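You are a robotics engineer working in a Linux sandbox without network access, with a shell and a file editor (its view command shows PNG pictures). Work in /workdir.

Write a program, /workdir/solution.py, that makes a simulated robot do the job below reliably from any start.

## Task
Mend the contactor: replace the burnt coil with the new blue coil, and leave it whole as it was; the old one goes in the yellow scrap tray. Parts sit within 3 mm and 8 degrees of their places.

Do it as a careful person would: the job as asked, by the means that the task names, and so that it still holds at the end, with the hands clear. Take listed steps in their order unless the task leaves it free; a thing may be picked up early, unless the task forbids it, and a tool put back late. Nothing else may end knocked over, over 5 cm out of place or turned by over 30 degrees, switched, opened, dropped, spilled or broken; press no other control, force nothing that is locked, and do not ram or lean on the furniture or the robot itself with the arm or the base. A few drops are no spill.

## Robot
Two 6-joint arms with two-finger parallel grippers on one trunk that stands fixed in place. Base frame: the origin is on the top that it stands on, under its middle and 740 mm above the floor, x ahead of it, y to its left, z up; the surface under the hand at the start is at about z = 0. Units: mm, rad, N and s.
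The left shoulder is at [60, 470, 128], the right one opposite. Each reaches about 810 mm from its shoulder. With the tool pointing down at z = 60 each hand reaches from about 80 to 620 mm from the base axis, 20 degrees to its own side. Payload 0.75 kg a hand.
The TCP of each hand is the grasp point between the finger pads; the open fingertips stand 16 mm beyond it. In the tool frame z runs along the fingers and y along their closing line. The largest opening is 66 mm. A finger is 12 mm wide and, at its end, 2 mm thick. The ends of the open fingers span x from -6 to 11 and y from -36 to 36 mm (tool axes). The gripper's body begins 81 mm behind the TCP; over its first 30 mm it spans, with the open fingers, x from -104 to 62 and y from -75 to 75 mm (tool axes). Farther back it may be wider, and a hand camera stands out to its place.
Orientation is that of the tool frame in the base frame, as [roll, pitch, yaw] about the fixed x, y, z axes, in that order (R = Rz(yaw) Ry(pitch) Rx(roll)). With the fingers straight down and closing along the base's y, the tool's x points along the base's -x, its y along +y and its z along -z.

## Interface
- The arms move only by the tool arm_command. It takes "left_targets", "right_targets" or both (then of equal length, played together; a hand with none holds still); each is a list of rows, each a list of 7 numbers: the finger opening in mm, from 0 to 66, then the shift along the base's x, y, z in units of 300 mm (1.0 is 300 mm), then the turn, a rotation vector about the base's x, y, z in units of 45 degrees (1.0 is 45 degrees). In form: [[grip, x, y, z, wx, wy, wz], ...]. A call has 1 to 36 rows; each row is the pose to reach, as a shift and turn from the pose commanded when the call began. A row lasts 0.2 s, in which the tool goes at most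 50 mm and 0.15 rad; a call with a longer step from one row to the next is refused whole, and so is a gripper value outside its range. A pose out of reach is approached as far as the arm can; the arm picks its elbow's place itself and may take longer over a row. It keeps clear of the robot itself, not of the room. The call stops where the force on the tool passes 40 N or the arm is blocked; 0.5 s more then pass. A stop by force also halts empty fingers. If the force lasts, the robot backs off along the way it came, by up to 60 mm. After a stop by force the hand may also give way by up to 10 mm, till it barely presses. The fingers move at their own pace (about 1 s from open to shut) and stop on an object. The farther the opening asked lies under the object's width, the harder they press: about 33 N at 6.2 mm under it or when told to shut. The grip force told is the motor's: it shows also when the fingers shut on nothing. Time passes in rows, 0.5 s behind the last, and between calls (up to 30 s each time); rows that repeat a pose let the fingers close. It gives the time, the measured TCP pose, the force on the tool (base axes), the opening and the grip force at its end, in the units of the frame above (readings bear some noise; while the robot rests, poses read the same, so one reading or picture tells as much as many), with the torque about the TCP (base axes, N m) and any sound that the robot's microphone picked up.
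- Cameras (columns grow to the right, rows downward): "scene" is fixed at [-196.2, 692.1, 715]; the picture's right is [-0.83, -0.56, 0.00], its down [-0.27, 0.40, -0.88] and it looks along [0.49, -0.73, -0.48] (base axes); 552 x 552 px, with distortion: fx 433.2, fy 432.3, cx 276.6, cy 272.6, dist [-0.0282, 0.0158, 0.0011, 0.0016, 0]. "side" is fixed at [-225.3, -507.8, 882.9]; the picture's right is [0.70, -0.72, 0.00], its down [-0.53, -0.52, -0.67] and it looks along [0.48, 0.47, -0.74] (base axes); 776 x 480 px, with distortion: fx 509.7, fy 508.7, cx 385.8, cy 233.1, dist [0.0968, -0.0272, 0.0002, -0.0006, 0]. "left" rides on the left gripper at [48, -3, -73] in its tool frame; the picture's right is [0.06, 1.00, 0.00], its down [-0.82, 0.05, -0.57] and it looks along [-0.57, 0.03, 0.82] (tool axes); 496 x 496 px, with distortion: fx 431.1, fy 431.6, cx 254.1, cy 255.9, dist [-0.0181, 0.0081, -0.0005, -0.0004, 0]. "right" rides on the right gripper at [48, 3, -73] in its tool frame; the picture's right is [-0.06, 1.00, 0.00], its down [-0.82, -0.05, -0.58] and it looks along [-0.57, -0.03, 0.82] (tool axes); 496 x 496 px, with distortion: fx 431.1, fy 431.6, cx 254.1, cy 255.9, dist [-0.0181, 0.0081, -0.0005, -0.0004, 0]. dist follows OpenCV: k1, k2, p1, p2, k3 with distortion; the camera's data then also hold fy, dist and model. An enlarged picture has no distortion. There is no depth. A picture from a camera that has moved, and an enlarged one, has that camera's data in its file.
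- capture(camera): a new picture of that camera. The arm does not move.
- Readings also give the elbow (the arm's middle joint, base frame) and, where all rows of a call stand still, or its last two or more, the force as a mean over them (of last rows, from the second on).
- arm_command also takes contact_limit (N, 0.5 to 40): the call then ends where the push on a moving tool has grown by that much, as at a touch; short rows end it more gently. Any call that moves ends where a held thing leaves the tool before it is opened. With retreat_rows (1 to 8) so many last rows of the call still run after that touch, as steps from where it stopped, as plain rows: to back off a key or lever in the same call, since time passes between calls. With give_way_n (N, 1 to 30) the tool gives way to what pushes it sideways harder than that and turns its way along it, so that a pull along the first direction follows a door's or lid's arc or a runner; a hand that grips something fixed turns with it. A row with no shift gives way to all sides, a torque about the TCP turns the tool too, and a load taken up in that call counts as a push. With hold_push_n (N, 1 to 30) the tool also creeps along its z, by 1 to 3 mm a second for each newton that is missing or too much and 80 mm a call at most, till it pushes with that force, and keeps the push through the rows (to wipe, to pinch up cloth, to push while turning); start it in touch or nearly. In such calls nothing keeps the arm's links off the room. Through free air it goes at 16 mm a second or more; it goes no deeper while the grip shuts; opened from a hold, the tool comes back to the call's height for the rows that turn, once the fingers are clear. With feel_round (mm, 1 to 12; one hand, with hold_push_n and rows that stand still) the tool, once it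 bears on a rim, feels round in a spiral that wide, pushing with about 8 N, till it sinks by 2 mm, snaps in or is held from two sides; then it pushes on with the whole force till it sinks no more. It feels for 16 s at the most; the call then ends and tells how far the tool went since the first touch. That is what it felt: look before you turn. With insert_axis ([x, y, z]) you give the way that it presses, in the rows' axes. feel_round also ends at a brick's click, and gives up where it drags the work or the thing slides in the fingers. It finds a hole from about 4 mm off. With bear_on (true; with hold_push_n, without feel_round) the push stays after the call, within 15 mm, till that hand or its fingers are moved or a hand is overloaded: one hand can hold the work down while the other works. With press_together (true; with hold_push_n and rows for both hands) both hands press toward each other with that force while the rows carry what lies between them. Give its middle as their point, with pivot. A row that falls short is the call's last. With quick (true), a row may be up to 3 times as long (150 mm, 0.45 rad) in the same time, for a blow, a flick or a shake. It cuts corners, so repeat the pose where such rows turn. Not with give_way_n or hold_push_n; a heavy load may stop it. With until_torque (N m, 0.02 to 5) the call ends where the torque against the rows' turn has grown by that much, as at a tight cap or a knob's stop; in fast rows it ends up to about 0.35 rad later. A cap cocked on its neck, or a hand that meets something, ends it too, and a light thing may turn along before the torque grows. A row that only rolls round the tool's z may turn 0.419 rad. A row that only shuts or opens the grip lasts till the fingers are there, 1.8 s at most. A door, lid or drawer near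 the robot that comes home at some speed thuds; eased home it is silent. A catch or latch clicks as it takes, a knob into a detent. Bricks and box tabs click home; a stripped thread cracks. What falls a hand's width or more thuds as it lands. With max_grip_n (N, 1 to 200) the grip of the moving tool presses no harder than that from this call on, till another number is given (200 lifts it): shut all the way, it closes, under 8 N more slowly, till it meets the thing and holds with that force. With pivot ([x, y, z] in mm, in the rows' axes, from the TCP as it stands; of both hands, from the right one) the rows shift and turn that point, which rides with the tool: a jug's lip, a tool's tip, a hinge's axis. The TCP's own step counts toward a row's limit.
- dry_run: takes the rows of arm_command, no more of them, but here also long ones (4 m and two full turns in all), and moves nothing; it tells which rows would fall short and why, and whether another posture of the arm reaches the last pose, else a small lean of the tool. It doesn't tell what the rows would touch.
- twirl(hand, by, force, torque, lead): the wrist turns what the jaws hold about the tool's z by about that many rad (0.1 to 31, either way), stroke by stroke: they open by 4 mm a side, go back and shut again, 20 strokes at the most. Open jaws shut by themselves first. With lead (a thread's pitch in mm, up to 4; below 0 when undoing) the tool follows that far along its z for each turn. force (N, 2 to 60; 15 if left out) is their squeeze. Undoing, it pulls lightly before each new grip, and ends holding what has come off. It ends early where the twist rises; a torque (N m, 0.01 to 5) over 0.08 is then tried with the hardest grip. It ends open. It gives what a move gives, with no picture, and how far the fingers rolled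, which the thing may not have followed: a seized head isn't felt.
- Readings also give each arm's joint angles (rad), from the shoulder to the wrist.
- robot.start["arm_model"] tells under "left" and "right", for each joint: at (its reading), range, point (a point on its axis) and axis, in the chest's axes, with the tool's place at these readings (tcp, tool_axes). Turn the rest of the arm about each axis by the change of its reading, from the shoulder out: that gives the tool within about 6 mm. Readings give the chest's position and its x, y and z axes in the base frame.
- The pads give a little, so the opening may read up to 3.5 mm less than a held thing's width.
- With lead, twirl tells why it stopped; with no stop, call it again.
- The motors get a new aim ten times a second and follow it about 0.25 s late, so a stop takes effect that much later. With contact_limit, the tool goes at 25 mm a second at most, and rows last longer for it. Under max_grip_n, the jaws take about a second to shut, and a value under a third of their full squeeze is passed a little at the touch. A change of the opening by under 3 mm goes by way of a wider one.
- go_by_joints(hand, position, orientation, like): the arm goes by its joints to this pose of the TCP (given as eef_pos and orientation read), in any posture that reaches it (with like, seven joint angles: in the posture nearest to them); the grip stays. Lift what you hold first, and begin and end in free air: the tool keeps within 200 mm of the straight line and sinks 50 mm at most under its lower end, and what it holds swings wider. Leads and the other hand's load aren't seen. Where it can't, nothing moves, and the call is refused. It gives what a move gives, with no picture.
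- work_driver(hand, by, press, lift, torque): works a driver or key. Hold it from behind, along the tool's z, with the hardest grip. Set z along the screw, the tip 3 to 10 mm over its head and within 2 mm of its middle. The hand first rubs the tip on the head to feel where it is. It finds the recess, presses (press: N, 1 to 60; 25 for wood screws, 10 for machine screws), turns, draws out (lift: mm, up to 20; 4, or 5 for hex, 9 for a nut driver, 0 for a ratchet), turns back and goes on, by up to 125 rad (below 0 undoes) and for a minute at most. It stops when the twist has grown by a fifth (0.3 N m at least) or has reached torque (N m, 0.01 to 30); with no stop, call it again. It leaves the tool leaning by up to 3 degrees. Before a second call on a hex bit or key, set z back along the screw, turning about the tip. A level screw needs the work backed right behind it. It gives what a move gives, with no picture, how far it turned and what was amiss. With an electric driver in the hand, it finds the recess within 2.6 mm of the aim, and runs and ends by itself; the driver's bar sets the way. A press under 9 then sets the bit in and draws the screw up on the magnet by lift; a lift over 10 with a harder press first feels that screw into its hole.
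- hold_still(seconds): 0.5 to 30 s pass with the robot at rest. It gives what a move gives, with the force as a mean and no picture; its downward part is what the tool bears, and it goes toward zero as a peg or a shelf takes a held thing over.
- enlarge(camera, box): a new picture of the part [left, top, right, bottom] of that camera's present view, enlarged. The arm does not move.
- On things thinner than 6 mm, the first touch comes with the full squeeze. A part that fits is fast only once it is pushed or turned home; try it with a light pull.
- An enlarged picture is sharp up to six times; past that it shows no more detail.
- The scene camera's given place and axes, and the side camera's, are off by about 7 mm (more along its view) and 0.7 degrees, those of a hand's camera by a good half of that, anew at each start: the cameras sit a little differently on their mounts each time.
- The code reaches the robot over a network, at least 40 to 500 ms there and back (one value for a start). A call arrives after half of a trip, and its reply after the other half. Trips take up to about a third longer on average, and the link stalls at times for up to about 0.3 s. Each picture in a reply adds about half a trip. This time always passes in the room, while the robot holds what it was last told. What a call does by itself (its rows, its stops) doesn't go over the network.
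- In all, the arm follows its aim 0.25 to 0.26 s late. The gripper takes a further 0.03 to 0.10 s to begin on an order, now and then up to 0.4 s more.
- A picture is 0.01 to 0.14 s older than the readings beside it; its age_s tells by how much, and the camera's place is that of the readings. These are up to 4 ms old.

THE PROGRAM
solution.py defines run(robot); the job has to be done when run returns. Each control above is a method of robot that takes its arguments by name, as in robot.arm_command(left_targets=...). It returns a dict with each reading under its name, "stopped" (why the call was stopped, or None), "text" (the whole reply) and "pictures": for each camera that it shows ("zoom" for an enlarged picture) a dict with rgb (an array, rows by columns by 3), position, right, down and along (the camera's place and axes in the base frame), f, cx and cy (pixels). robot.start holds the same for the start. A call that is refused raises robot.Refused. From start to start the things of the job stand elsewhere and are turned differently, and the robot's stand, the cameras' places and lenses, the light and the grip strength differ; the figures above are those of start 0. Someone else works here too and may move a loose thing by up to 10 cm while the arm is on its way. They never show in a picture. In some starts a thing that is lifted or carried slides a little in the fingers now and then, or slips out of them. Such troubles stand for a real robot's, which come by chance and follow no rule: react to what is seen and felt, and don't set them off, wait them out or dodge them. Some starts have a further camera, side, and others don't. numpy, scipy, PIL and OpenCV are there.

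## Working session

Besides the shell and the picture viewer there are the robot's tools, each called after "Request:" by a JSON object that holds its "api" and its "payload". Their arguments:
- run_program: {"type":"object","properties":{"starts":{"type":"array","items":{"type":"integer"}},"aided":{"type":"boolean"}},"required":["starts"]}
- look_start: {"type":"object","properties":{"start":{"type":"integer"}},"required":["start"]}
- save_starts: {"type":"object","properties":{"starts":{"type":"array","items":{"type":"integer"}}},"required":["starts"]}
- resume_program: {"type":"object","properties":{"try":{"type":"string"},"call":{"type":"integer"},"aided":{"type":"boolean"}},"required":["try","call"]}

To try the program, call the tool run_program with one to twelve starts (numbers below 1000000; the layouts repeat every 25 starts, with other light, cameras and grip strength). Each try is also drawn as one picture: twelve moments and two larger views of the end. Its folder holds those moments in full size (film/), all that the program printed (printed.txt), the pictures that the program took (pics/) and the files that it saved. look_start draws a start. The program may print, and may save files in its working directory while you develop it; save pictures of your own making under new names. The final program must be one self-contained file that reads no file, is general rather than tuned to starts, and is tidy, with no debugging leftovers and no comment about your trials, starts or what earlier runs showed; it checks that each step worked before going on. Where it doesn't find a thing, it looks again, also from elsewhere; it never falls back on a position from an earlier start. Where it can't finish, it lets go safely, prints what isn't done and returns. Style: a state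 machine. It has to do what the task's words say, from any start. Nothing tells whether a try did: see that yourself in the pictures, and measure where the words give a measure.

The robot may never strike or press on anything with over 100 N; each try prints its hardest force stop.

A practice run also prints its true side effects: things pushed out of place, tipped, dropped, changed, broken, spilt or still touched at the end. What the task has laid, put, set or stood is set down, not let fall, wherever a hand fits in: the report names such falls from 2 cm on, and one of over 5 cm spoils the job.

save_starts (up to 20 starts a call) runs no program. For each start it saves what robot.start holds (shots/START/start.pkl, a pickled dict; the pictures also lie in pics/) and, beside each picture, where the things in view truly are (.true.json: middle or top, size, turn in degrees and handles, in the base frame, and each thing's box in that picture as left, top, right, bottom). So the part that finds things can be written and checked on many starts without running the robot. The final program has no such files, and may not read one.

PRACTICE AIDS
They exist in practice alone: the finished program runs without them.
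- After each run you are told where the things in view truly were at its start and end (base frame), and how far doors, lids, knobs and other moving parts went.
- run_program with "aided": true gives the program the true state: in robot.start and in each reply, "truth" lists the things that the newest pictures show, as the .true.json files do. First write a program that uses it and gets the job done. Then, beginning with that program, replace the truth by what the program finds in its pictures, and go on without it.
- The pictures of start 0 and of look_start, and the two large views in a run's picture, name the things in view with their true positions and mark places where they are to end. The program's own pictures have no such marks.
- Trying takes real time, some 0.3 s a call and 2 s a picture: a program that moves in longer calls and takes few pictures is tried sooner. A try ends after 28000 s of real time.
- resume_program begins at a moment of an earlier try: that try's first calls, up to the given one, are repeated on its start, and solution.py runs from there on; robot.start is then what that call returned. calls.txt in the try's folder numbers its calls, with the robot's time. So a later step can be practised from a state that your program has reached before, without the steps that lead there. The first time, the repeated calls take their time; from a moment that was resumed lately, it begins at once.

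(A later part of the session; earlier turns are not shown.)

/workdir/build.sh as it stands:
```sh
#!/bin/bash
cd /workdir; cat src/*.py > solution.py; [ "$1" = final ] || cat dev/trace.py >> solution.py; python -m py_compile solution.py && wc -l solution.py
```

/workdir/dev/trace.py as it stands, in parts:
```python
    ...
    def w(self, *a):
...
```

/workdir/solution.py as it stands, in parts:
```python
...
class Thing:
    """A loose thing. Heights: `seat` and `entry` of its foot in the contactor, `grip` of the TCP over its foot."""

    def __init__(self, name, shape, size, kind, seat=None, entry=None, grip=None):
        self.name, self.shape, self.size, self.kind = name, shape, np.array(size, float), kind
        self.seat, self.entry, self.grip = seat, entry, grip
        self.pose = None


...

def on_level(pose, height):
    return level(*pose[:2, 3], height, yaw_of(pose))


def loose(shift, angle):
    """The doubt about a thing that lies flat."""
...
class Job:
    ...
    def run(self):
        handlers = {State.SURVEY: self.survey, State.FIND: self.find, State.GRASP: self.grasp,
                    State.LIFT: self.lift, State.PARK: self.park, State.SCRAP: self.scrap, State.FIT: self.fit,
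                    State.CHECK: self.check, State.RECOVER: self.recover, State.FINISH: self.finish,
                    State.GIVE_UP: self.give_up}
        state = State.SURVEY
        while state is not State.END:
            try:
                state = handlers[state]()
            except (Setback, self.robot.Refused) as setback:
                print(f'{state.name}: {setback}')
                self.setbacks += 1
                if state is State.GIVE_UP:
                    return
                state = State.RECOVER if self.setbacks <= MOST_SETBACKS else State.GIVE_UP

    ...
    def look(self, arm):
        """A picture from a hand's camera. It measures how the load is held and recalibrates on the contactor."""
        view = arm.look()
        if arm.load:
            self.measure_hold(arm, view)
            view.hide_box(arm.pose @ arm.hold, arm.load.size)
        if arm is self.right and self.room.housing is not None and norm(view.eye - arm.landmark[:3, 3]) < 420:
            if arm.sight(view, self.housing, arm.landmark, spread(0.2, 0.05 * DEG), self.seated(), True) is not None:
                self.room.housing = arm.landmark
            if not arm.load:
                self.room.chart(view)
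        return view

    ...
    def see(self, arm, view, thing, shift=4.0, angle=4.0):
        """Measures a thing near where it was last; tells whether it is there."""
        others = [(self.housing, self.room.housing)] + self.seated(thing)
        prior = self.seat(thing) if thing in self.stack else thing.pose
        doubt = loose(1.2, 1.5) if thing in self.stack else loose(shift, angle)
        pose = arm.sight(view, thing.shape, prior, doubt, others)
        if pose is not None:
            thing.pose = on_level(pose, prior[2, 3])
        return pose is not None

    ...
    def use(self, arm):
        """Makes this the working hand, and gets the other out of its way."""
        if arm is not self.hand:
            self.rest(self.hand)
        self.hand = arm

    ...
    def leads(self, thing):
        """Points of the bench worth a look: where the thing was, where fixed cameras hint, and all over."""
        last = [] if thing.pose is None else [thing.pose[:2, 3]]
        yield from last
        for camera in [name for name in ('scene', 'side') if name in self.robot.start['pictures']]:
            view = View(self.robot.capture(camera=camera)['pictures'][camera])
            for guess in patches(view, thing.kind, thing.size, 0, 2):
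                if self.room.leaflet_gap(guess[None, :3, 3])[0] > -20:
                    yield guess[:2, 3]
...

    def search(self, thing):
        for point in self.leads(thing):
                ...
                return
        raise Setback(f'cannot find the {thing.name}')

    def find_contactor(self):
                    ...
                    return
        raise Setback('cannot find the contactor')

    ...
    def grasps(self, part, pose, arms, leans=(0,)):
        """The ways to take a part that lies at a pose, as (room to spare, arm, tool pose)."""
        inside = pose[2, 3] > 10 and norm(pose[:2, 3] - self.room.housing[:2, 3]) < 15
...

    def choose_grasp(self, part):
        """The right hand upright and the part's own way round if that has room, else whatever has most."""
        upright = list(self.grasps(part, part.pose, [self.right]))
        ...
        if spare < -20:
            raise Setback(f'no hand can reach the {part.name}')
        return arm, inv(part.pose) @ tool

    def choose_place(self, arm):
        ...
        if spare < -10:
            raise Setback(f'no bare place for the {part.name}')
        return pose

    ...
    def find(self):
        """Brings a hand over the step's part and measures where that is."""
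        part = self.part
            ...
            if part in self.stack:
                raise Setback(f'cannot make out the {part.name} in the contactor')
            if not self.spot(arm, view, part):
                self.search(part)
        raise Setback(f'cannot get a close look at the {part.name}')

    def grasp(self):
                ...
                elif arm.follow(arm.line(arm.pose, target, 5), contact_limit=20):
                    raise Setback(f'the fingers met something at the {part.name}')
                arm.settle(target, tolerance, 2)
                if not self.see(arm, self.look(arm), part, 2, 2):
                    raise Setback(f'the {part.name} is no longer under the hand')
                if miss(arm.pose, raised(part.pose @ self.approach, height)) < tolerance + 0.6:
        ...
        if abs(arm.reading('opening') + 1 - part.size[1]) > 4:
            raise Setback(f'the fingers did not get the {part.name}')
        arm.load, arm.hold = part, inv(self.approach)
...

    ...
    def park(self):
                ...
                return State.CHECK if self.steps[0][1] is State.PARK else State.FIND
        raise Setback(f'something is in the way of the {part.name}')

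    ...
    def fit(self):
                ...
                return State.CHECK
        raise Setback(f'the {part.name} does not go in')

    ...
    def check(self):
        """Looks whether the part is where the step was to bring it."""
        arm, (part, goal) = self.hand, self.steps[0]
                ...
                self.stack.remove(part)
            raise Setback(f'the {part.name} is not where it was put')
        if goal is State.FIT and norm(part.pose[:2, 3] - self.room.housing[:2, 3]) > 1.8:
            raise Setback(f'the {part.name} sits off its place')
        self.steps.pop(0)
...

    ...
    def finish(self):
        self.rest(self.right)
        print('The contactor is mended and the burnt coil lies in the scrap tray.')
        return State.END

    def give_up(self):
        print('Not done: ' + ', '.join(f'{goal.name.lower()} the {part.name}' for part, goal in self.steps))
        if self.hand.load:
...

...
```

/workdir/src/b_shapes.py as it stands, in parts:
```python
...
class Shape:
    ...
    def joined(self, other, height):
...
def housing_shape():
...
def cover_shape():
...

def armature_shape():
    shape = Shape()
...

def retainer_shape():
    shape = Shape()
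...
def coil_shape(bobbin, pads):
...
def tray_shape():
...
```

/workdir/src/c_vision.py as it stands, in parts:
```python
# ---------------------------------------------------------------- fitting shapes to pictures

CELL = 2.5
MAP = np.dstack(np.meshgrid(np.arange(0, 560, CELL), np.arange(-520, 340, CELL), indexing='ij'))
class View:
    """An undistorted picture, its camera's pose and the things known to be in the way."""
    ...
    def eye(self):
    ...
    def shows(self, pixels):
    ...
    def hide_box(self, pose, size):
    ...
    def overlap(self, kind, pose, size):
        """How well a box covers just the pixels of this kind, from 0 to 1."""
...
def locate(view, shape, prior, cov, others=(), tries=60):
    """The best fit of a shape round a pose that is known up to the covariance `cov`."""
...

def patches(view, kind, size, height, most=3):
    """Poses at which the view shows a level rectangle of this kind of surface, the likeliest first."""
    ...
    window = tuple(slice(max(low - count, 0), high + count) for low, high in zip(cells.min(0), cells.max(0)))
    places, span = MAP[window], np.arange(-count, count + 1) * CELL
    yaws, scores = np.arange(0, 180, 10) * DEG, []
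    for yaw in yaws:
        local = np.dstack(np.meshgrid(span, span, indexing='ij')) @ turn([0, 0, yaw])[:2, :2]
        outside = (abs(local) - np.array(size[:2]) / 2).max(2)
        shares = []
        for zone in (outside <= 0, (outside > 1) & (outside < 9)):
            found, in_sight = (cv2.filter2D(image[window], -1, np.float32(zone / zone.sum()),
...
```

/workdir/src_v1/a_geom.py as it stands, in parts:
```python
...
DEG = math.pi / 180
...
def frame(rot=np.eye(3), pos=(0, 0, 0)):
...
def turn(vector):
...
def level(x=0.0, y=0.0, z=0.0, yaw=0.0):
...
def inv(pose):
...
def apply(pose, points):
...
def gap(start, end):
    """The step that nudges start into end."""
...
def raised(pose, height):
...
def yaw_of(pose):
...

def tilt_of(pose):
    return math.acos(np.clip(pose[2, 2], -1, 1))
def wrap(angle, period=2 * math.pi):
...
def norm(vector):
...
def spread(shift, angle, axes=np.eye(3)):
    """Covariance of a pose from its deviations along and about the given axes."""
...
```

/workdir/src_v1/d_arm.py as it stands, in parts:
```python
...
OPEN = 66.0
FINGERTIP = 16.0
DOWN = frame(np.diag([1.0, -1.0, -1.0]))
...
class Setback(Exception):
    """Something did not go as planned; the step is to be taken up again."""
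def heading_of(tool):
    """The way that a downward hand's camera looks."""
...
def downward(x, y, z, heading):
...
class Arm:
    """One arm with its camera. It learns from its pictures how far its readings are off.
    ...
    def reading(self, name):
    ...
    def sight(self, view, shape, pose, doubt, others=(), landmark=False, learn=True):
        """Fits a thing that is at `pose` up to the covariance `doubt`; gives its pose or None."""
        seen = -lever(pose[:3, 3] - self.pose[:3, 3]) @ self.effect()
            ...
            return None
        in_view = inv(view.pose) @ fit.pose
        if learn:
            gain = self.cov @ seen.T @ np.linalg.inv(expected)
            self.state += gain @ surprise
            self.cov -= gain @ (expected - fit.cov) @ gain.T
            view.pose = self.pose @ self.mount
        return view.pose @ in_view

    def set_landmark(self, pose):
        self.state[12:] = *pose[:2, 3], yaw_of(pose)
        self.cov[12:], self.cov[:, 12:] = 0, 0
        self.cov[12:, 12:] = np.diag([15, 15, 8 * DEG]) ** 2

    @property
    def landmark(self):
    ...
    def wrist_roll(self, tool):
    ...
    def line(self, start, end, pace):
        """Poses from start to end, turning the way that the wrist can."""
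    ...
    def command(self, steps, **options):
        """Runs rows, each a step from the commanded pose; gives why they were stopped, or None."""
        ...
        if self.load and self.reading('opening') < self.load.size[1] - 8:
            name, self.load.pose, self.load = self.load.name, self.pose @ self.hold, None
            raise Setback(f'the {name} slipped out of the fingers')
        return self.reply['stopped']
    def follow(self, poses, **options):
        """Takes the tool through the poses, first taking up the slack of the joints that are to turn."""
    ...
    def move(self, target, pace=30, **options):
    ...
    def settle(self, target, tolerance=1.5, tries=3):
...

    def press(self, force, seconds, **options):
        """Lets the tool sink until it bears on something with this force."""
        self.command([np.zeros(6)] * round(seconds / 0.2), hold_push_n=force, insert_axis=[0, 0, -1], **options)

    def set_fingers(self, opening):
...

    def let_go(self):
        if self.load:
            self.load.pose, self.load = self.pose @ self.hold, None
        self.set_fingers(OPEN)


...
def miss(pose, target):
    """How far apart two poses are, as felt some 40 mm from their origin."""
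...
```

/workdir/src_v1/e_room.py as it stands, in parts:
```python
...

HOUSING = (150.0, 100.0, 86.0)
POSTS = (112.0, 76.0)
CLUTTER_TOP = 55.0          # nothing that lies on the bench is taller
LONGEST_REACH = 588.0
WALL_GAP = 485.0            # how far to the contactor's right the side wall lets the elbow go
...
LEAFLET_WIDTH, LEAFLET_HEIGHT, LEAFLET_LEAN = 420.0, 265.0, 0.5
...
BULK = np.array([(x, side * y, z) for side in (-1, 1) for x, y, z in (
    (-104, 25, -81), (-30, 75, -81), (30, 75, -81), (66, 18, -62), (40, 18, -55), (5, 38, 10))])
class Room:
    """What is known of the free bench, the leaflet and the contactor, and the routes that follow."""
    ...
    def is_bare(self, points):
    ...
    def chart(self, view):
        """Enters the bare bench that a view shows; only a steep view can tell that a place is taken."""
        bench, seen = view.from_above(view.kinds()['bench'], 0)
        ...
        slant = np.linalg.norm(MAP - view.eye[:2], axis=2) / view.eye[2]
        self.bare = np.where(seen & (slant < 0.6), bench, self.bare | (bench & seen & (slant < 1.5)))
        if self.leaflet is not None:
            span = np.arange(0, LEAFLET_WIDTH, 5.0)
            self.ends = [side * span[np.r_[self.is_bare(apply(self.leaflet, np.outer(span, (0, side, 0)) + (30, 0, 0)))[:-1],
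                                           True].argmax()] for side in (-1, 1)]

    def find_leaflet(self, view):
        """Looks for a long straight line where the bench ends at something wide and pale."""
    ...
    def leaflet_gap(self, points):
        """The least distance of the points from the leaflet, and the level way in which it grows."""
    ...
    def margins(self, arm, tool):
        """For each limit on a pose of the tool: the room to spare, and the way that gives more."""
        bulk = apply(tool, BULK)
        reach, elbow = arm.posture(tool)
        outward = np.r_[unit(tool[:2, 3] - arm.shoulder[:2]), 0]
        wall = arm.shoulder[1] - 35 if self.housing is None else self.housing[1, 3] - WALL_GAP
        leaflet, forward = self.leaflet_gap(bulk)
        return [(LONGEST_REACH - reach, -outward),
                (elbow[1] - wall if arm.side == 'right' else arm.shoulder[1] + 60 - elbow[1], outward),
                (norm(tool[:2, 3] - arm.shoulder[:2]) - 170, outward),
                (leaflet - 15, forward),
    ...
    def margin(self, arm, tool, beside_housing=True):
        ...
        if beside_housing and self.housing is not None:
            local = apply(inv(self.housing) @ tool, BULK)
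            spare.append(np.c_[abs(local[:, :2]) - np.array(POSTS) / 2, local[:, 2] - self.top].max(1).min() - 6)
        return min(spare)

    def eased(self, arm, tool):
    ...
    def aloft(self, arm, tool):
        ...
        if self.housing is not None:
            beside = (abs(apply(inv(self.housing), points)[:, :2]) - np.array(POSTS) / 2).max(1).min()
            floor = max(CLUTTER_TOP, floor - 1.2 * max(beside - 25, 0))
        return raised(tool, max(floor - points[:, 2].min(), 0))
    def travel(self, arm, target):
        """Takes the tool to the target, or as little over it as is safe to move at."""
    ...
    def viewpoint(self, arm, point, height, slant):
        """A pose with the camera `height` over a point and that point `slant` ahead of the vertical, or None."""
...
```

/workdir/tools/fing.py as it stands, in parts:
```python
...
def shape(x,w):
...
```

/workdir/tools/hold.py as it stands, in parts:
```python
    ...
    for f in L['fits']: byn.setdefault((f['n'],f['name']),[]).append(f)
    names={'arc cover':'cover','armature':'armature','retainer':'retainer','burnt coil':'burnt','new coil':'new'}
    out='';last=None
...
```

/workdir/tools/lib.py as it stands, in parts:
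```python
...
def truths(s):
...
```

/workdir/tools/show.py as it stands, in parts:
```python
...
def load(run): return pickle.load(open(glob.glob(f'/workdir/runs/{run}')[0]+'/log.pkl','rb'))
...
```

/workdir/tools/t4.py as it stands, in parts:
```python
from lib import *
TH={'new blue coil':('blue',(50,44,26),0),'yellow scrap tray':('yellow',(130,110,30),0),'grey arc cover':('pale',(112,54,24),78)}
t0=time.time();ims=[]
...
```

```bash
cd /workdir && python - <<'E'
def sub(path, old, new, cnt=1):
    s=open(path).read(); assert s.count(old)>=1, (path, old[:60]); open(path,'w').write(s.replace(old,new,cnt))
c='src/c_vision.py'
sub(c,'''def patches(view, kind, size, height, most=3):''','''def outside(points, pose, half):
    """How far points lie outside a level rectangle with these half sizes."""
    return (abs((points[..., :2] - pose[:2, 3]) @ on_level(pose, 0)[:2, :2]) - half).max(-1)


def stencil(half, yaw, rim=0.0):
    """How far each cell of a small map lies outside a turned rectangle in its middle."""
    count = math.ceil((norm(half) + rim) / CELL)
    span = np.arange(-count, count + 1) * CELL
    return outside(np.dstack(np.meshgrid(span, span, indexing='ij')), level(yaw=yaw), half)


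def patches(view, kind, size, height, most=3):''')
sub(c,'''    places, span = MAP[window], np.arange(-count, count + 1) * CELL
    yaws, scores = np.arange(0, 180, 10) * DEG, []
    for yaw in yaws:
        local = np.dstack(np.meshgrid(span, span, indexing='ij')) @ turn([0, 0, yaw])[:2, :2]
        outside = (abs(local) - np.array(size[:2]) / 2).max(2)
        shares = []
        for zone in (outside <= 0, (outside > 1) & (outside < 9)):''','''    places, yaws, scores = MAP[window], np.arange(0, 180, 10) * DEG, []
    for yaw in yaws:
        beyond, shares = stencil(size[:2] / 2, yaw, 10), []
        for zone in (beyond <= 0, (beyond > 1) & (beyond < 9)):''')
a='src/a_geom.py'
sub(a,'''def tilt_of(pose):''','''def on_level(pose, height):
    return level(*pose[:2, 3], height, yaw_of(pose))


def tilt_of(pose):''')
d='src/d_arm.py'
sub(d,'''        """Fits a thing that is at `pose` up to the covariance `doubt`; gives its pose or None."""''','''        """Fits a thing that is at `pose` up to the covariance `doubt`; gives the fit or None."""''')
sub(d,'''        in_view = inv(view.pose) @ fit.pose
        if learn:
            gain = self.cov @ seen.T @ np.linalg.inv(expected)
            self.state += gain @ surprise
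            self.cov -= gain @ (expected - fit.cov) @ gain.T
            view.pose = self.pose @ self.mount
        return view.pose @ in_view

    def set_landmark(self, pose):
        self.state[12:] = *pose[:2, 3], yaw_of(pose)
        self.cov[12:], self.cov[:, 12:] = 0, 0
        self.cov[12:, 12:] = np.diag([15, 15, 8 * DEG]) ** 2
''','''        if learn:
            gain = self.cov @ seen.T @ np.linalg.inv(expected)
            self.state += gain @ surprise
            self.cov -= gain @ (expected - fit.cov) @ gain.T
            fit.pose = self.pose @ self.mount @ inv(view.pose) @ fit.pose
            view.pose = self.pose @ self.mount
        return fit

    def set_landmark(self, pose, shift, angle):
        self.state[12:] = *pose[:2, 3], yaw_of(pose)
        self.cov[12:], self.cov[:, 12:] = 0, 0
        self.cov[12:, 12:] = np.diag([shift, shift, angle * DEG]) ** 2
''')
sub(d,'''    def press(self, force, seconds, **options):
        """Lets the tool sink until it bears on something with this force."""
        self.command([np.zeros(6)] * round(seconds / 0.2), hold_push_n=force, insert_axis=[0, 0, -1], **options)
''','''    def press(self, force, rows=2, **options):
        """Lets the tool sink until it bears on something with this force."""
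        self.command([np.zeros(6)] * rows, hold_push_n=force, insert_axis=[0, 0, -1], **options)
''')
sub(d,'''            name, self.load.pose, self.load = self.load.name, self.pose @ self.hold, None
            raise Setback(f'the {name} slipped out of the fingers')''','''            lost, self.load = self.load, None
            lost.pose, lost.flat = self.pose @ self.hold, False
            raise Setback(f'the {lost.name} slipped out of the fingers')''')
sub(d,'''    def let_go(self):
        if self.load:
            self.load.pose, self.load = self.pose @ self.hold, None
        self.set_fingers(OPEN)
''','''    def let_go(self, opening=OPEN):
        """Opens the fingers and lifts them off."""
        if self.load:
            self.load.pose, self.load = self.pose @ self.hold, None
        self.set_fingers(opening)
        self.move(raised(self.pose, 32), 8)
        if opening != OPEN:
            self.set_fingers(OPEN)
''')
e='src/e_room.py'
sub(e,'''HOUSING = (150.0, 100.0, 86.0)
POSTS = (112.0, 76.0)
CLUTTER_TOP = 55.0          # nothing that lies on the bench is taller
''','''HOUSING = np.array([150.0, 100.0, 86.0])
BODY = np.array([56.0, 38.0])       # half sizes of the contactor without its base plate
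CRUISE = 46.0               # at this height fingers and load pass over what lies on the bench
''')
sub(e,'''        """Enters the bare bench that a view shows; only a steep view can tell that a place is taken."""''','''        """Enters the bare bench that a view shows."""''')
sub(e,'''        self.bare = np.where(seen & (slant < 0.6), bench, self.bare | (bench & seen & (slant < 1.5)))
        if self.leaflet is not None:
            span = np.arange(0, LEAFLET_WIDTH, 5.0)
            self.ends = [side * span[np.r_[self.is_bare(apply(self.leaflet, np.outer(span, (0, side, 0)) + (30, 0, 0)))[:-1],
                                           True].argmax()] for side in (-1, 1)]
''','''        self.bare |= bench & seen & (slant < 1.5)
        if self.leaflet is not None:
            self.ends = [self.leaflet_end(side) for side in (-1, 1)]

    def leaflet_end(self, side):
        """Where, along the leaflet's foot line, bare bench begins behind it."""
        for along in side * np.arange(0, LEAFLET_WIDTH, 5.0):
            if self.is_bare(apply(self.leaflet, [(30, along, 0), (30, along + side * 10, 0)])).all():
                break
        return along

    def open_places(self, half, yaw, taken):
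        """For each map cell, the room round a rectangle laid there; `taken` lists (pose, half sizes)."""
        free = cv2.morphologyEx(np.uint8(self.bare), cv2.MORPH_CLOSE, np.ones((3, 3)))
        for pose, extent in taken:
            free[outside(MAP, pose, extent) < 0] = 0
        fits = cv2.erode(free, np.uint8(stencil(half, yaw) <= 0), borderValue=0)
        return cv2.distanceTransform(fits, cv2.DIST_L2, 3) * CELL
''')
sub(e,'''            local = apply(inv(self.housing) @ tool, BULK)
            spare.append(np.c_[abs(local[:, :2]) - np.array(POSTS) / 2, local[:, 2] - self.top].max(1).min() - 6)
        return min(spare)
''','''            bulk = apply(tool, BULK)
            spare.append(np.maximum(outside(bulk, self.housing, BODY), bulk[:, 2] - self.top).min() - 6)
        return min(spare)

    def margin_to_work(self, arm, tool, beside_housing=True):
        """The room to spare at a pose and just over it."""
        return min(self.margin(arm, tool, beside_housing), self.margin(arm, raised(tool, 35), False))
''')
sub(e,'''            beside = (abs(apply(inv(self.housing), points)[:, :2]) - np.array(POSTS) / 2).max(1).min()
            floor = max(CLUTTER_TOP, floor - 1.2 * max(beside - 25, 0))''','''            floor = max(CRUISE, floor - 1.2 * max(outside(points, self.housing, BODY).min() - 25, 0))''')
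E
cat > src/f_job.py <<'E'
# ---------------------------------------------------------------- the job

HALF_TURN = level(yaw=math.pi)
TRAY_FLOOR = 4.0
SURVEY_POINTS = ((250, -70), (200, -270), (380, -300), (130, -30), (380, -90), (260, 100), (110, 130),
                 (260, -400), (380, 100), (110, -260), (200, 240))
MOST_SETBACKS = 10


class Thing:
    """A loose thing. Heights: `seat` and `entry` of its foot in the contactor, `grip` of the TCP over its foot."""

    def __init__(self, name, shape, size, kind, seat=None, entry=None, grip=None):
        self.name, self.shape, self.size, self.kind = name, shape, np.array(size, float), kind
        self.seat, self.entry, self.grip = seat, entry, grip
        self.pose = None
        self.flat = True        # false while it may lie askew or on top of something

    def doubt(self, shift, angle):
        if self.flat:
            return spread([shift, shift, 0.6], np.array([0.3, 0.3, angle]) * DEG)
        return spread(shift, angle * DEG)


class State(Enum):
    SURVEY = auto()
    AIM = auto()
    FIND = auto()
    GRASP = auto()
    LIFT = auto()
    PARK = auto()
    SCRAP = auto()
    FIT = auto()
    CHECK = auto()
    RECOVER = auto()
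    FINISH = auto()
    GIVE_UP = auto()
    END = auto()


class Job:
    def __init__(self, robot):
        self.robot = robot
        self.left, self.right = Arm(robot, 'left'), Arm(robot, 'right')
        self.room = Room()
        self.housing = housing_shape()
        self.cover = Thing('arc cover', cover_shape(), (112, 54, 24), 'pale', 78, 85.2, 22)
        self.armature = Thing('armature', armature_shape(), (101, 32, 24), 'red', 60, 75.5, 22)
        self.retainer = Thing('retainer', retainer_shape(), (52, 36, 9), 'pale', 46, 55, 18)
        self.burnt = Thing('burnt coil', coil_shape('burnt', 'steel'), (50, 44, 26), 'dark', 20, 55, 28.5)
        self.new = Thing('new coil', coil_shape('blue', 'brass'), (50, 44, 26), 'blue', 20, 55, 28.5)
        self.tray = Thing('scrap tray', tray_shape(), (130, 110, 30), 'yellow')
        self.stack = [self.burnt, self.retainer, self.armature, self.cover]
        self.things = self.stack + [self.new, self.tray]
        self.steps = [(self.cover, State.PARK), (self.armature, State.PARK), (self.retainer, State.PARK),
                      (self.burnt, State.SCRAP), (self.new, State.FIT), (self.retainer, State.FIT),
                      (self.armature, State.FIT), (self.cover, State.FIT)]
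        self.hand = self.right
        self.approach = None    # the pose of the tool in the frame of the part that it is to take
        self.blocked = []       # places at which a part did not get down to the bench
        self.setbacks = 0
        self.surveyed = False

    @property
    def part(self):
        return self.steps[0][0]

    @property
    def goal(self):
        return self.steps[0][1]

    def run(self):
        handlers = {State.SURVEY: self.survey, State.AIM: self.aim, State.FIND: self.find, State.GRASP: self.grasp,
                    State.LIFT: self.lift, State.PARK: self.park, State.SCRAP: self.scrap, State.FIT: self.fit,
                    State.CHECK: self.check, State.RECOVER: self.recover, State.FINISH: self.finish,
                    State.GIVE_UP: self.give_up}
        state = State.SURVEY
        while state is not State.END:
            try:
                state = handlers[state]()
            except (Setback, self.robot.Refused) as setback:
                print(f'{state.name}: {setback}')
                self.setbacks += 1
                if state is State.GIVE_UP:
                    return
                state = State.RECOVER if self.setbacks <= MOST_SETBACKS else State.GIVE_UP

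    # ---- looking

    def seat(self, part):
        return raised(self.room.housing, part.seat)

    def seated(self, but=None):
        return [(part.shape, self.seat(part)) for part in self.stack if part is not but]

    def contactor(self, but=None):
        return [(self.housing, self.room.housing)] + self.seated(but)

    def on_contactor(self, pose):
        return pose[2, 3] > 10 and outside(pose[:3, 3], self.room.housing, BODY) < 0

    def look(self, arm):
        """A picture from a hand's camera. It measures how the load is held and recalibrates on the contactor."""
        view = arm.look()
        if arm.load:
            self.measure_hold(arm, view)
            view.hide_box(arm.pose @ arm.hold, arm.load.size)
        if norm(view.eye - arm.landmark[:3, 3]) < 420:
            arm.sight(view, self.housing, arm.landmark, spread(0.2, 0.05 * DEG), self.seated(), True)
        if arm is self.right:
            self.room.housing = arm.landmark
            self.room.chart(view)
        return view

    def measure_hold(self, arm, view):
        tool = arm.pose
        for shift, angle in (([2, 0.7, 3], [1, 3, 1]), ([6, 1, 7], [2, 10, 2])):
            doubt = spread(shift, np.array(angle) * DEG, tool[:3, :3])
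            fit = locate(view, arm.load.shape, tool @ arm.hold, doubt, self.contactor())
            if fit.good:
                arm.hold = inv(tool) @ fit.pose
                return

    def see(self, arm, view, thing, shift, angle):
        """Measures a thing near where it was last; tells whether it is there."""
        prior = thing.pose
        if thing in self.stack:
            prior, shift, angle = self.seat(thing), 1.2, 1.5
        fit = arm.sight(view, thing.shape, prior, thing.doubt(shift, angle), self.contactor(thing))
        if fit:
            thing.pose = on_level(fit.pose, prior[2, 3]) if thing.flat else fit.pose
        return fit is not None

    def guesses(self, view, thing):
        """Poses at which a view may show a thing: on the bench, or fallen back on the contactor."""
        square = thing.size[0] < 1.3 * thing.size[1]
        for guess in patches(view, thing.kind, thing.size, 0):
            if self.room.leaflet_gap(guess[None, :3, 3])[0] > 0 and outside(guess[:3, 3], self.room.housing, BODY) > 8:
                yield from [guess, guess @ level(yaw=math.pi / 2)][:1 + square]
        if not thing.flat:
            for height in np.arange(thing.seat, thing.entry + 6, 5):
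                yield raised(self.room.housing, height)

    def spot(self, arm, view, thing):
        """Finds a thing anywhere in a view; tells whether it did."""
        fits = [arm.sight(view, thing.shape, guess, thing.doubt(5, 6), self.contactor(thing), learn=False)
                for guess in self.guesses(view, thing)]
        fits = [fit for fit in fits if fit and fit.support > 0.7 and fit.count > 0.3 * len(thing.shape.points)]
        if not fits:
            return False
        pose = max(fits, key=lambda fit: fit.support).pose
        if thing.pose is not None and abs(wrap(yaw_of(pose) - yaw_of(thing.pose))) > math.pi / 2:
            pose = pose @ HALF_TURN
        thing.flat |= pose[2, 3] < 3 and tilt_of(pose) < 3 * DEG
        thing.pose = on_level(pose, 0) if thing.flat else pose
        return True

    def use(self, arm):
        """Makes this the working hand, and gets the other out of its way."""
        if arm is not self.hand:
            self.rest(self.hand)
        self.hand = arm

    def rest(self, arm):
        self.room.travel(arm, downward(arm.shoulder[0] + 250, 0.85 * arm.shoulder[1], 230, 0))

    def overlook(self, point, height=290):
        """A view of a point on the bench from whichever hand gets there, or None."""
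        for arm in (self.right, self.left):
            pose = self.room.viewpoint(arm, np.r_[point, 0], height, 24 * DEG)
            if pose is not None:
                self.use(arm)
                self.room.travel(arm, pose)
                return self.look(arm)
        return None

    def leads(self, thing):
        """Points of the bench worth a look: where the thing was, where fixed cameras hint, and all over."""
        last = [] if thing.pose is None else [thing.pose[:2, 3]]
        yield from last
        for camera in [name for name in ('scene', 'side') if name in self.robot.start['pictures']]:
            view = View(self.robot.capture(camera=camera)['pictures'][camera])
            for guess in patches(view, thing.kind, thing.size, 0, 2):
                if self.room.leaflet_gap(guess[None, :3, 3])[0] > -20:
                    yield guess[:2, 3]
        yield from sorted(SURVEY_POINTS, key=lambda point: sum(norm(point - place) for place in last))

    def search(self, thing):
        for point in self.leads(thing):
            view = self.overlook(point)
            if view and self.spot(self.hand, view, thing):
                return
        raise Setback(f'cannot find the {thing.name}')

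    def find_contactor(self):
        arm, whole = self.right, self.housing
        for part in self.stack:
            whole = whole.joined(part.shape, part.seat)
        for point in SURVEY_POINTS:
            pose = self.room.viewpoint(arm, np.r_[point, 50], 270, 26 * DEG)
            if pose is None:
                continue
            self.room.travel(arm, pose)
            view = arm.look()
            for guess in patches(view, 'pale', self.cover.size, self.cover.seat, 5):
                facing = guess[:2, 0] @ (arm.shoulder[:2] - guess[:2, 3]) > 0
                arm.set_landmark(guess if facing else guess @ HALF_TURN, 15, 8)
                if arm.sight(view, whole, arm.landmark, spread(0.2, 0.05 * DEG), (), True):
                    self.room.housing = arm.landmark
                    return
        raise Setback('cannot find the contactor')

    # ---- planning

    def grasps(self, part, pose, arms, leans=(0,)):
        """The ways to take a part that lies at a pose, as (room to spare, arm, tool pose)."""
        for arm, flip, lean in itertools.product(arms, (np.eye(4), HALF_TURN), leans):
            tips = pose @ flip @ frame(turn([0, lean * DEG, 0]), (0, 0, part.grip - FINGERTIP + abs(lean) / 12))
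            tool = tips @ DOWN @ frame(pos=(-3, 0, -FINGERTIP))
            yield self.room.margin_to_work(arm, tool, not self.on_contactor(pose)), arm, tool

    def choose_grasp(self, part):
        """The right hand upright and the part's own way round if that has room, else whatever has most."""
        upright = list(self.grasps(part, part.pose, [self.right]))
        if part is self.new:
            upright.sort(key=lambda way: abs(way[1].wrist_roll(way[2])) - min(way[0], 25) / 8)
        options = upright + sorted(self.grasps(part, part.pose, [self.left]), key=lambda way: -way[0])
        options.append(max(self.grasps(part, part.pose, [self.right, self.left], (0, -12, 12, -24, 24)),
                           key=lambda way: way[0]))
        spare, arm, tool = next((way for way in options if way[0] >= -2), options[-1])
        if spare < -14:
            raise Setback(f'no hand can reach the {part.name}')
        return arm, inv(part.pose) @ tool

    def handy(self, arm, part, approach):
        """Whether a part that is taken this way can go straight into the contactor."""
        return arm is self.right and approach[2, 2] < -math.cos(9 * DEG) and norm(approach[:2, 3]) < 12

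    def places(self, part):
        """Poses on bare bench with room for the part and the fingers, as (cost, pose), the cheapest first."""
        taken = self.blocked + [(self.room.housing, HOUSING[:2] / 2)]
        taken += [(thing.pose, np.maximum(thing.size[:2] / 2, (0, 42))) for thing in self.things
                  if thing is not part and thing not in self.stack]
        points, found = MAP[::4, ::4], []
        distance = np.linalg.norm(points - self.room.housing[:2, 3], axis=2)
        reached = np.linalg.norm(points - self.right.shoulder[:2], axis=2) < LONGEST_REACH - 15
        for swing in (0, -45, 45, 90):
            yaw = yaw_of(self.room.housing) + swing * DEG
            room = self.room.open_places(np.array([part.size[0] / 2 + 12, 50]), yaw, taken)[::4, ::4]
            cost, usable = distance + abs(swing) - 3 * np.minimum(room, 12), reached & (room > 0)
            found += [(price, point, yaw) for price, point in zip(cost[usable], points[usable])]
        for price, point, yaw in sorted(found, key=lambda place: place[0]):
            yield price, level(*point, 0, yaw)

    def choose_place(self, arm):
        """A place for the load, from where the right hand can take it up again with ease."""
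        part, best, least = arm.load, None, np.inf
        for cost, pose in self.places(part):
            if cost > least:
                break
            if norm(pose[:2, 3] - arm.shoulder[:2]) > LONGEST_REACH:
                continue
            again = [way[0] for way in self.grasps(part, pose, [self.right])]
            for pose in (pose, pose @ HALF_TURN)[:1 + (part is self.new)]:
                tool = pose @ inv(arm.hold)
                spare = min(self.room.margin_to_work(arm, tool), max(again) if part is self.new else again[0])
                total = cost + 2 * max(20 - spare, 0) + 8 * abs(arm.wrist_roll(tool) - arm.wrist_roll(arm.pose))
                if spare > 3 and total < least:
                    best, least = pose, total
        if best is None:
            raise Setback(f'no bare place for the {part.name}')
        return best

    def choose_place_in_tray(self, arm):
        def ease(pose):
            tool = pose @ inv(arm.hold)
            return (min(self.room.margin_to_work(arm, tool), 15) - 0.4 * norm(pose[:2, 3] - self.tray.pose[:2, 3])
                    - 4 * abs(arm.wrist_roll(tool) - arm.wrist_roll(arm.pose)))
        return max((raised(self.tray.pose @ level(*shift, 0, yaw * DEG), TRAY_FLOOR)
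                    for shift in itertools.product((-16, 0, 16), (-8, 0, 8)) for yaw in range(0, 360, 30)), key=ease)

    # ---- handling

    def align(self, arm, height, tolerance, tries):
        """Brings the load over the middle of the contactor, looking after each move."""
        for _ in range(tries):
            arm.move(raised(self.room.housing, height) @ inv(arm.hold), 10)
            self.look(arm)
            error = gap(arm.pose @ arm.hold, raised(self.room.housing, height))
            if max(norm(error[:2]), abs(error[2]) / 3, 40 * norm(error[3:])) < tolerance:
                return

    def set_down(self, arm, place):
        """Lowers the load onto a flat place and lets go of it; tells whether it got down there."""
        arm.move(raised(place, 32) @ inv(arm.hold), 12)
        for _ in range(2):
            arm.press(3)
            if (arm.pose @ arm.hold)[2, 3] > place[2, 3] + 5:
                self.look(arm)
            if (arm.pose @ arm.hold)[2, 3] < place[2, 3] + 5:
                part = arm.load
                arm.let_go(min(part.size[1] + 14, OPEN))
                part.pose, part.flat = on_level(part.pose, place[2, 3]), True
                return True
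        return False

    def depth_left(self, arm):
        self.look(arm)
        return (arm.pose @ arm.hold)[2, 3] - arm.load.seat

    def restack(self, parts):
        self.stack = parts
        self.room.top = max([HOUSING[2]] + [part.seat + part.size[2] for part in parts])

    # ---- states

    def survey(self):
        """Finds the contactor, the leaflet behind it, the tray, the new coil and the free bench."""
        self.rest(self.left)
        self.find_contactor()
        middle = self.room.housing[:3, 3]
        self.room.travel(self.right, self.room.housing @ frame(pos=(110, 0, 185)) @ DOWN)
        self.look(self.right)
        for side in (0, -100, 60):
            self.room.travel(self.right, downward(middle[0] - 40, middle[1] + side, 230, 0))
            if self.room.find_leaflet(self.look(self.right)):
                break
        self.left.set_landmark(self.room.housing, 2, 0.5)
        for point in SURVEY_POINTS[1:4]:
            view = self.overlook(point)
            for thing in (self.tray, self.new):
                if view and thing.pose is None:
                    self.spot(self.hand, view, thing)
        for thing in (self.tray, self.new):
            if thing.pose is None:
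                self.search(thing)
        if max(self.grasps(self.new, self.new.pose, [self.right]), key=lambda way: way[0])[0] < 6:
            self.steps.insert(0, (self.new, State.PARK))
        self.surveyed = True
        return State.AIM

    def aim(self):
        """Begins a step; measures the tray while the hand is still empty."""
        if not self.steps:
            return State.FINISH
        if self.goal is not State.SCRAP:
            return State.FIND
        for _ in range(3):
            view = self.overlook(self.tray.pose[:2, 3], 200)
            if view and self.see(self.hand, view, self.tray, 8, 4):
                return State.FIND
            if not (view and self.spot(self.hand, view, self.tray)):
                self.search(self.tray)
        raise Setback('cannot get a close look at the tray')

    def find(self):
        """Brings a hand over the step's part and measures where that is."""
        part = self.part
        if part in self.stack:
            part.pose = self.seat(part)
        for _ in range(3):
            arm, self.approach = self.choose_grasp(part)
            self.use(arm)
            self.room.travel(arm, raised(part.pose @ self.approach @ frame(pos=(30, 0, 0)), 65))
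            view = self.look(arm)
            if self.see(arm, view, part, 6, 5):
                return State.GRASP
            if part in self.stack:
                raise Setback(f'cannot make out the {part.name} in the contactor')
            if not self.spot(arm, view, part):
                self.search(part)
        raise Setback(f'cannot get a close look at the {part.name}')

    def grasp(self):
        arm, part = self.hand, self.part
        hover = part.size[2] - part.grip + FINGERTIP + 12
        for height, tolerance in ((hover, 3.0), (0, 1.6)):
            for _ in range(4):
                target = raised(part.pose @ self.approach, height)
                if height:
                    arm.move(target, 15)
                elif arm.follow(arm.line(arm.pose, target, 5), contact_limit=20):
                    raise Setback(f'the fingers met something at the {part.name}')
                arm.settle(target, tolerance, 2)
                if not self.see(arm, self.look(arm), part, 2, 2):
                    raise Setback(f'the {part.name} is no longer under the hand')
                if miss(arm.pose, raised(part.pose @ self.approach, height)) < tolerance + 0.6:
                    break
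        arm.set_fingers(0)
        if abs(arm.reading('opening') + 1 - part.size[1]) > 4:
            raise Setback(f'the fingers did not get the {part.name}')
        arm.load, arm.hold = part, inv(self.approach)
        arm.hold[[0, 2], 3] = (inv(arm.pose) @ part.pose)[[0, 2], 3]
        return State.LIFT

    def lift(self):
        """Lifts the part straight off; if it is held badly for the contactor, it is to be taken anew."""
        arm, part = self.hand, self.part
        self.restack([other for other in self.stack if other is not part])
        if self.on_contactor(part.pose):
            arm.move(raised(arm.pose, max(part.entry - part.pose[2, 3], 0) + 8), 4)
        else:
            arm.move(raised(arm.pose, 25), 6)
        self.look(arm)
        if arm.hold[0, 0] < 0:
            arm.hold = arm.hold @ HALF_TURN
        return State.PARK if self.goal is State.FIT and not self.handy(arm, part, inv(arm.hold)) else self.goal

    def park(self):
        arm, part = self.hand, self.part
        for _ in range(3):
            place = self.choose_place(arm)
            self.room.travel(arm, place @ inv(arm.hold))
            self.look(arm)
            if self.set_down(arm, place):
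                return State.CHECK if self.goal is State.PARK else State.AIM
            self.blocked.append((place, part.size[:2] / 2))
        raise Setback(f'something is in the way of the {part.name}')

    def scrap(self):
        arm, tray = self.hand, self.tray
        place = self.choose_place_in_tray(arm)
        self.room.travel(arm, raised(place, CRUISE) @ inv(arm.hold))
        if self.look(arm).overlap(tray.kind, tray.pose, tray.size) < 0.6:
            raise Setback('the tray is no longer under the hand')
        if not self.set_down(arm, place):
            raise Setback('the burnt coil does not get down into the tray')
        return State.CHECK

    def fit(self):
        arm, part = self.hand, self.part
        self.room.travel(arm, self.seat(part) @ inv(arm.hold))
        self.align(arm, part.entry + 22, 2.5, 2)
        for attempt in range(3):
            self.align(arm, part.entry + 5, 0.8, 6)
            arm.sounds = ''
            arm.press(5)
            left = self.depth_left(arm)
            if left > part.entry - part.seat - 2.5:
                arm.press(8, feel_round=3 + attempt)
                left = self.depth_left(arm)
            for force in (10, 18):
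                if left > 1.5 or part is self.cover and 'snap' not in arm.sounds:
                    arm.press(force, 6)
                    left = self.depth_left(arm)
            if left < 1.5 and (part is not self.cover or 'snap' in arm.sounds):
                arm.let_go()
                part.flat = True
                self.restack(self.stack + [part])
                return State.CHECK
        raise Setback(f'the {part.name} does not go in')

    def check(self):
        """Looks whether the part is where the step was to bring it."""
        arm, part = self.hand, self.part
        over = downward(*part.pose[:2, 3], part.pose[2, 3] + part.size[2] + 65, heading_of(arm.pose))
        self.room.travel(arm, over @ frame(pos=(35, 0, 0)))
        view = self.look(arm)
        if not self.see(arm, view, part, 3, 3):
            self.restack([other for other in self.stack if other is not part])
            part.flat = False
            raise Setback(f'the {part.name} is not where it was put')
        if self.goal is State.FIT and norm(part.pose[:2, 3] - self.room.housing[:2, 3]) > 1.8:
            raise Setback(f'the {part.name} sits off its place')
        if self.goal is State.SCRAP and view.overlap(self.tray.kind, self.tray.pose, self.tray.size) < 0.6:
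            raise Setback('the burnt coil is not in the tray')
        self.steps.pop(0)
        self.setbacks = 0
        return State.AIM

    def recover(self):
        arm = self.hand
        if not self.surveyed:
            return State.SURVEY
        if arm.load:
            return State.PARK
        arm.let_go()
        return State.AIM

    def finish(self):
        self.rest(self.right)
        print('The contactor is mended and the burnt coil lies in the scrap tray.')
        return State.END

    def give_up(self):
        print('Not done: ' + ', '.join(f'{goal.name.lower()} the {part.name}' for part, goal in self.steps))
        if self.hand.load:
            for _ in range(2):
                self.hand.press(3)
        self.hand.let_go()
        self.rest(self.hand)
        return State.END


def run(robot):
    Job(robot).run()
E
sed -i 's/def handy(self, arm, part, approach)/def handy(self, arm, approach)/; s/self.handy(arm, part, inv/self.handy(arm, inv/' src/f_job.py
./build.sh
cat > tools/plan.py <<'E'
from lib import *
# offline check of the parking plan on all layouts with true places
class R: Refused=Exception
def plan(s,verbose=True):
    r=R(); r.start=pickle.load(open(f'/workdir/shots/{s}/start.pkl','rb')); j=Job(r); T=truths(s)
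    def P(k):
        t=[t for n,t in T.items() if k in n]; return level(*t[0]['centre'][:2],0,t[0]['yaw']*DEG) if t else None
    j.room.housing=P('arc'); j.new.pose=P('new blue'); j.tray.pose=P('tray'); lf=P('leaflet')
    if lf is None: lf=level(500,-60,0,-90*DEG)
    j.room.leaflet=lf@level(yaw=90*DEG)@level(-96,0); j.room.ends=(-210,210)
    j.room.bare[:]=(MAP[...,1]<165)&(outside(MAP,j.room.leaflet@level(100),(100,210))>0)&(np.linalg.norm(MAP,axis=2)>50)&(outside(MAP,level(495,-400),(35,35))>0)&(outside(MAP,j.new.pose,(25,22))>0)
    out=f'{s}:'
    for p in j.stack: p.pose=j.seat(p)
    sp=max(w[0] for w in j.grasps(j.new,j.new.pose,[j.right]))
    for p in [j.new]*int(sp<6)+[j.cover,j.armature,j.retainer]:
        t0=time.time(); arm,ap=j.choose_grasp(p); arm.load,arm.hold=p,inv(ap); j.restack([o for o in j.stack if o is not p])
        try: pl=j.choose_place(arm)
        except Setback as e: out+=f' !!{e}'; arm.load=None; continue
        p.pose=pl; arm.load=None
        out+=f' {p.name[:3]}/{arm.side[0]}{"L" if ap[2,2]>-.99 else ""}({pl[0,3]:.0f},{pl[1,3]:.0f},{yaw_of(pl)/DEG:.0f}) {time.time()-t0:.1f}s'
    arm,ap=j.choose_grasp(j.burnt); arm.load,arm.hold=j.burnt,inv(ap); t0=time.time(); pl=j.choose_place_in_tray(arm)
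    out+=f' tray {j.room.margin_to_work(arm,pl@ap):.0f} y{yaw_of(pl)/DEG:.0f} {time.time()-t0:.1f}s sp{sp:.0f}'; print(out)
for s in range(25): plan(s)
E
cd tools && python plan.py
```

```text
1494 solution.py
0: new/rL(110,-90,90) 1.0s arc/r(140,40,-90) 0.3s arm/r(350,-30,-90) 0.3s ret/r(250,-200,-90) 0.4s tray 25 y-115 0.2s sp-11
1: new/r(110,-90,-90) 0.8s arc/r(360,-80,-90) 0.3s arm/r(340,-220,-90) 0.4s ret/r(250,60,-90) 0.4s tray 41 y-152 0.2s sp2
2: new/l(120,-70,90) 0.9s arc/r(140,40,-90) 0.3s arm/r(150,-160,-90) 0.2s ret/r(300,-190,-90) 0.3s tray 58 y-129 0.2s sp-17
3: new/r(110,-90,90) 0.5s arc/r(350,-70,-90) 0.2s arm/r(300,-220,-90) 0.4s ret/r(170,60,-90) 0.4s tray 22 y-143 0.3s sp1
4: arc/r(140,-80,-90) 0.4s arm/r(360,-60,-90) 0.4s ret/r(160,-200,-90) 0.5s tray 93 y-174 0.2s sp19
5: new/l(120,-70,-90) 0.7s arc/r(140,40,-90) 0.2s arm/r(270,-220,-90) 0.3s ret/r(110,-150,-90) 0.3s tray 34 y-144 0.3s sp-38
6: new/l(120,-70,90) 0.8s arc/r(360,-60,-90) 0.5s arm/r(140,40,-90) 0.4s ret/r(260,-200,-90) 0.6s tray 25 y-161 0.2s sp-3
7: new/l(120,0,90) 0.7s arc/r(360,-10,-90) 0.3s arm/r(250,-170,-90) 0.4s ret/r(140,-70,-90) 0.4s tray 28 y-149 0.2s sp-45
8: new/r(110,-110,-90) 0.8s arc/r(350,-70,-90) 0.2s arm/r(160,-220,-90) 0.3s ret/r(170,50,-90) 0.4s tray 49 y154 0.2s sp-2
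9: new/l(120,-70,90) 0.7s arc/r(350,-70,-90) 0.2s arm/r(140,30,-90) 0.4s ret/r(250,60,-90) 0.4s tray 51 y-155 0.2s sp-9
10: new/l(120,-70,-90) 0.6s arc/r(140,40,-90) 0.2s arm/r(350,-60,-90) 0.2s ret/r(280,-190,-90) 0.4s tray 43 y-148 0.3s sp-9
11: new/r(170,50,90) 1.0s arc/r(360,-60,-90) 0.3s arm/r(160,-230,-90) 0.3s ret/r(140,-40,-90) 0.4s tray 77 y-179 0.2s sp2
12: new/r(110,-90,90) 0.8s arc/r(140,20,-90) 0.3s arm/r(350,10,-90) 0.2s ret/r(340,-160,-90) 0.3s tray 54 y-150 0.2s sp2
13: new/r(170,50,90) 0.8s arc/r(360,-60,-90) 0.3s arm/r(140,-160,-90) 0.3s ret/r(360,-180,-90) 0.3s tray 72 y176 0.2s sp4
14: new/r(110,-90,90) 0.7s arc/r(140,40,-90) 0.2s arm/r(360,-190,-90) 0.3s ret/r(260,-190,-90) 0.3s tray 34 y-146 0.2s sp2
15: new/r(110,-90,-90) 1.0s arc/r(360,-60,-90) 0.3s arm/r(140,-190,-90) 0.2s ret/r(280,-190,-90) 0.4s tray 93 y168 0.3s sp1
16: new/r(170,0,-90) 0.8s arc/r(350,-120,-90) 0.2s arm/r(280,30,-90) 0.2s ret/r(290,-240,-90) 0.3s tray 22 y-153 0.2s sp2
17: new/l(120,0,90) 0.6s arc/r(360,-10,-90) 0.2s arm/r(100,-100,-90) 0.2s ret/r(280,-140,-90) 0.3s tray 55 y-176 0.3s sp-12
18: new/r(110,-90,-90) 0.7s arc/r(360,-110,-90) 0.2s arm/r(140,10,-90) 0.2s ret/r(110,-170,-90) 0.3s tray 53 y-159 0.2s sp-1
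19: new/r(110,-90,90) 0.8s arc/r(350,-70,-90) 0.2s arm/r(140,10,-90) 0.3s ret/r(140,-190,-90) 0.3s tray 56 y-175 0.2s sp2
20: arc/r(140,-200,-90) 0.2s arm/r(250,30,-90) 0.3s ret/r(350,-120,-90) 0.3s tray 39 y-157 0.2s sp14
21: new/l(120,-70,-90) 0.4s arc/r(140,40,-90) 0.1s arm/r(110,-170,-90) 0.1s ret/r(250,60,-90) 0.2s tray 44 y-164 0.1s sp-55
22: new/l(120,-70,90) 0.5s arc/r(140,40,-90) 0.2s arm/r(90,-170,-90) 0.2s ret/r(260,60,-90) 0.2s tray 22 y-167 0.1s sp-43
23: new/lL(250,60,-90) 0.8s arc/r(140,-80,-90) 0.2s arm/r(70,-210,-90) 0.1s ret/r(150,90,-90) 0.2s tray 70 y-153 0.1s sp-23
24: new/r(110,-90,90) 0.6s arc/r(360,-60,-90) 0.2s arm/r(140,10,-90) 0.2s ret/r(140,-190,-90) 0.2s tray 29 y-168 0.1s sp-0
```

```bash
cd /workdir && python - <<'E'
def sub(path, old, new, cnt=1):
    s=open(path).read(); assert s.count(old)>=1, (path, old[:60]); open(path,'w').write(s.replace(old,new,cnt))
sub('src/f_job.py','''        if max(self.grasps(self.new, self.new.pose, [self.right]), key=lambda way: way[0])[0] < 6:
            self.steps.insert(0, (self.new, State.PARK))
''','''        ways = self.grasps(self.new, self.new.pose, [self.right])
        if all(self.room.margin_to_work(arm, tool, False) < 3 for _, arm, tool in ways):
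            self.steps.insert(0, (self.new, State.PARK))
''')
sub('tools/plan.py','sp=max(w[0] for w in j.grasps(j.new,j.new.pose,[j.right]))','sp=max(j.room.margin_to_work(w[1],w[2],False) for w in j.grasps(j.new,j.new.pose,[j.right]))')
sub('tools/plan.py','int(sp<6)','int(sp<3)')
E
./build.sh; cd tools; python plan.py | grep -c new
```

```text
1495 solution.py
14
```

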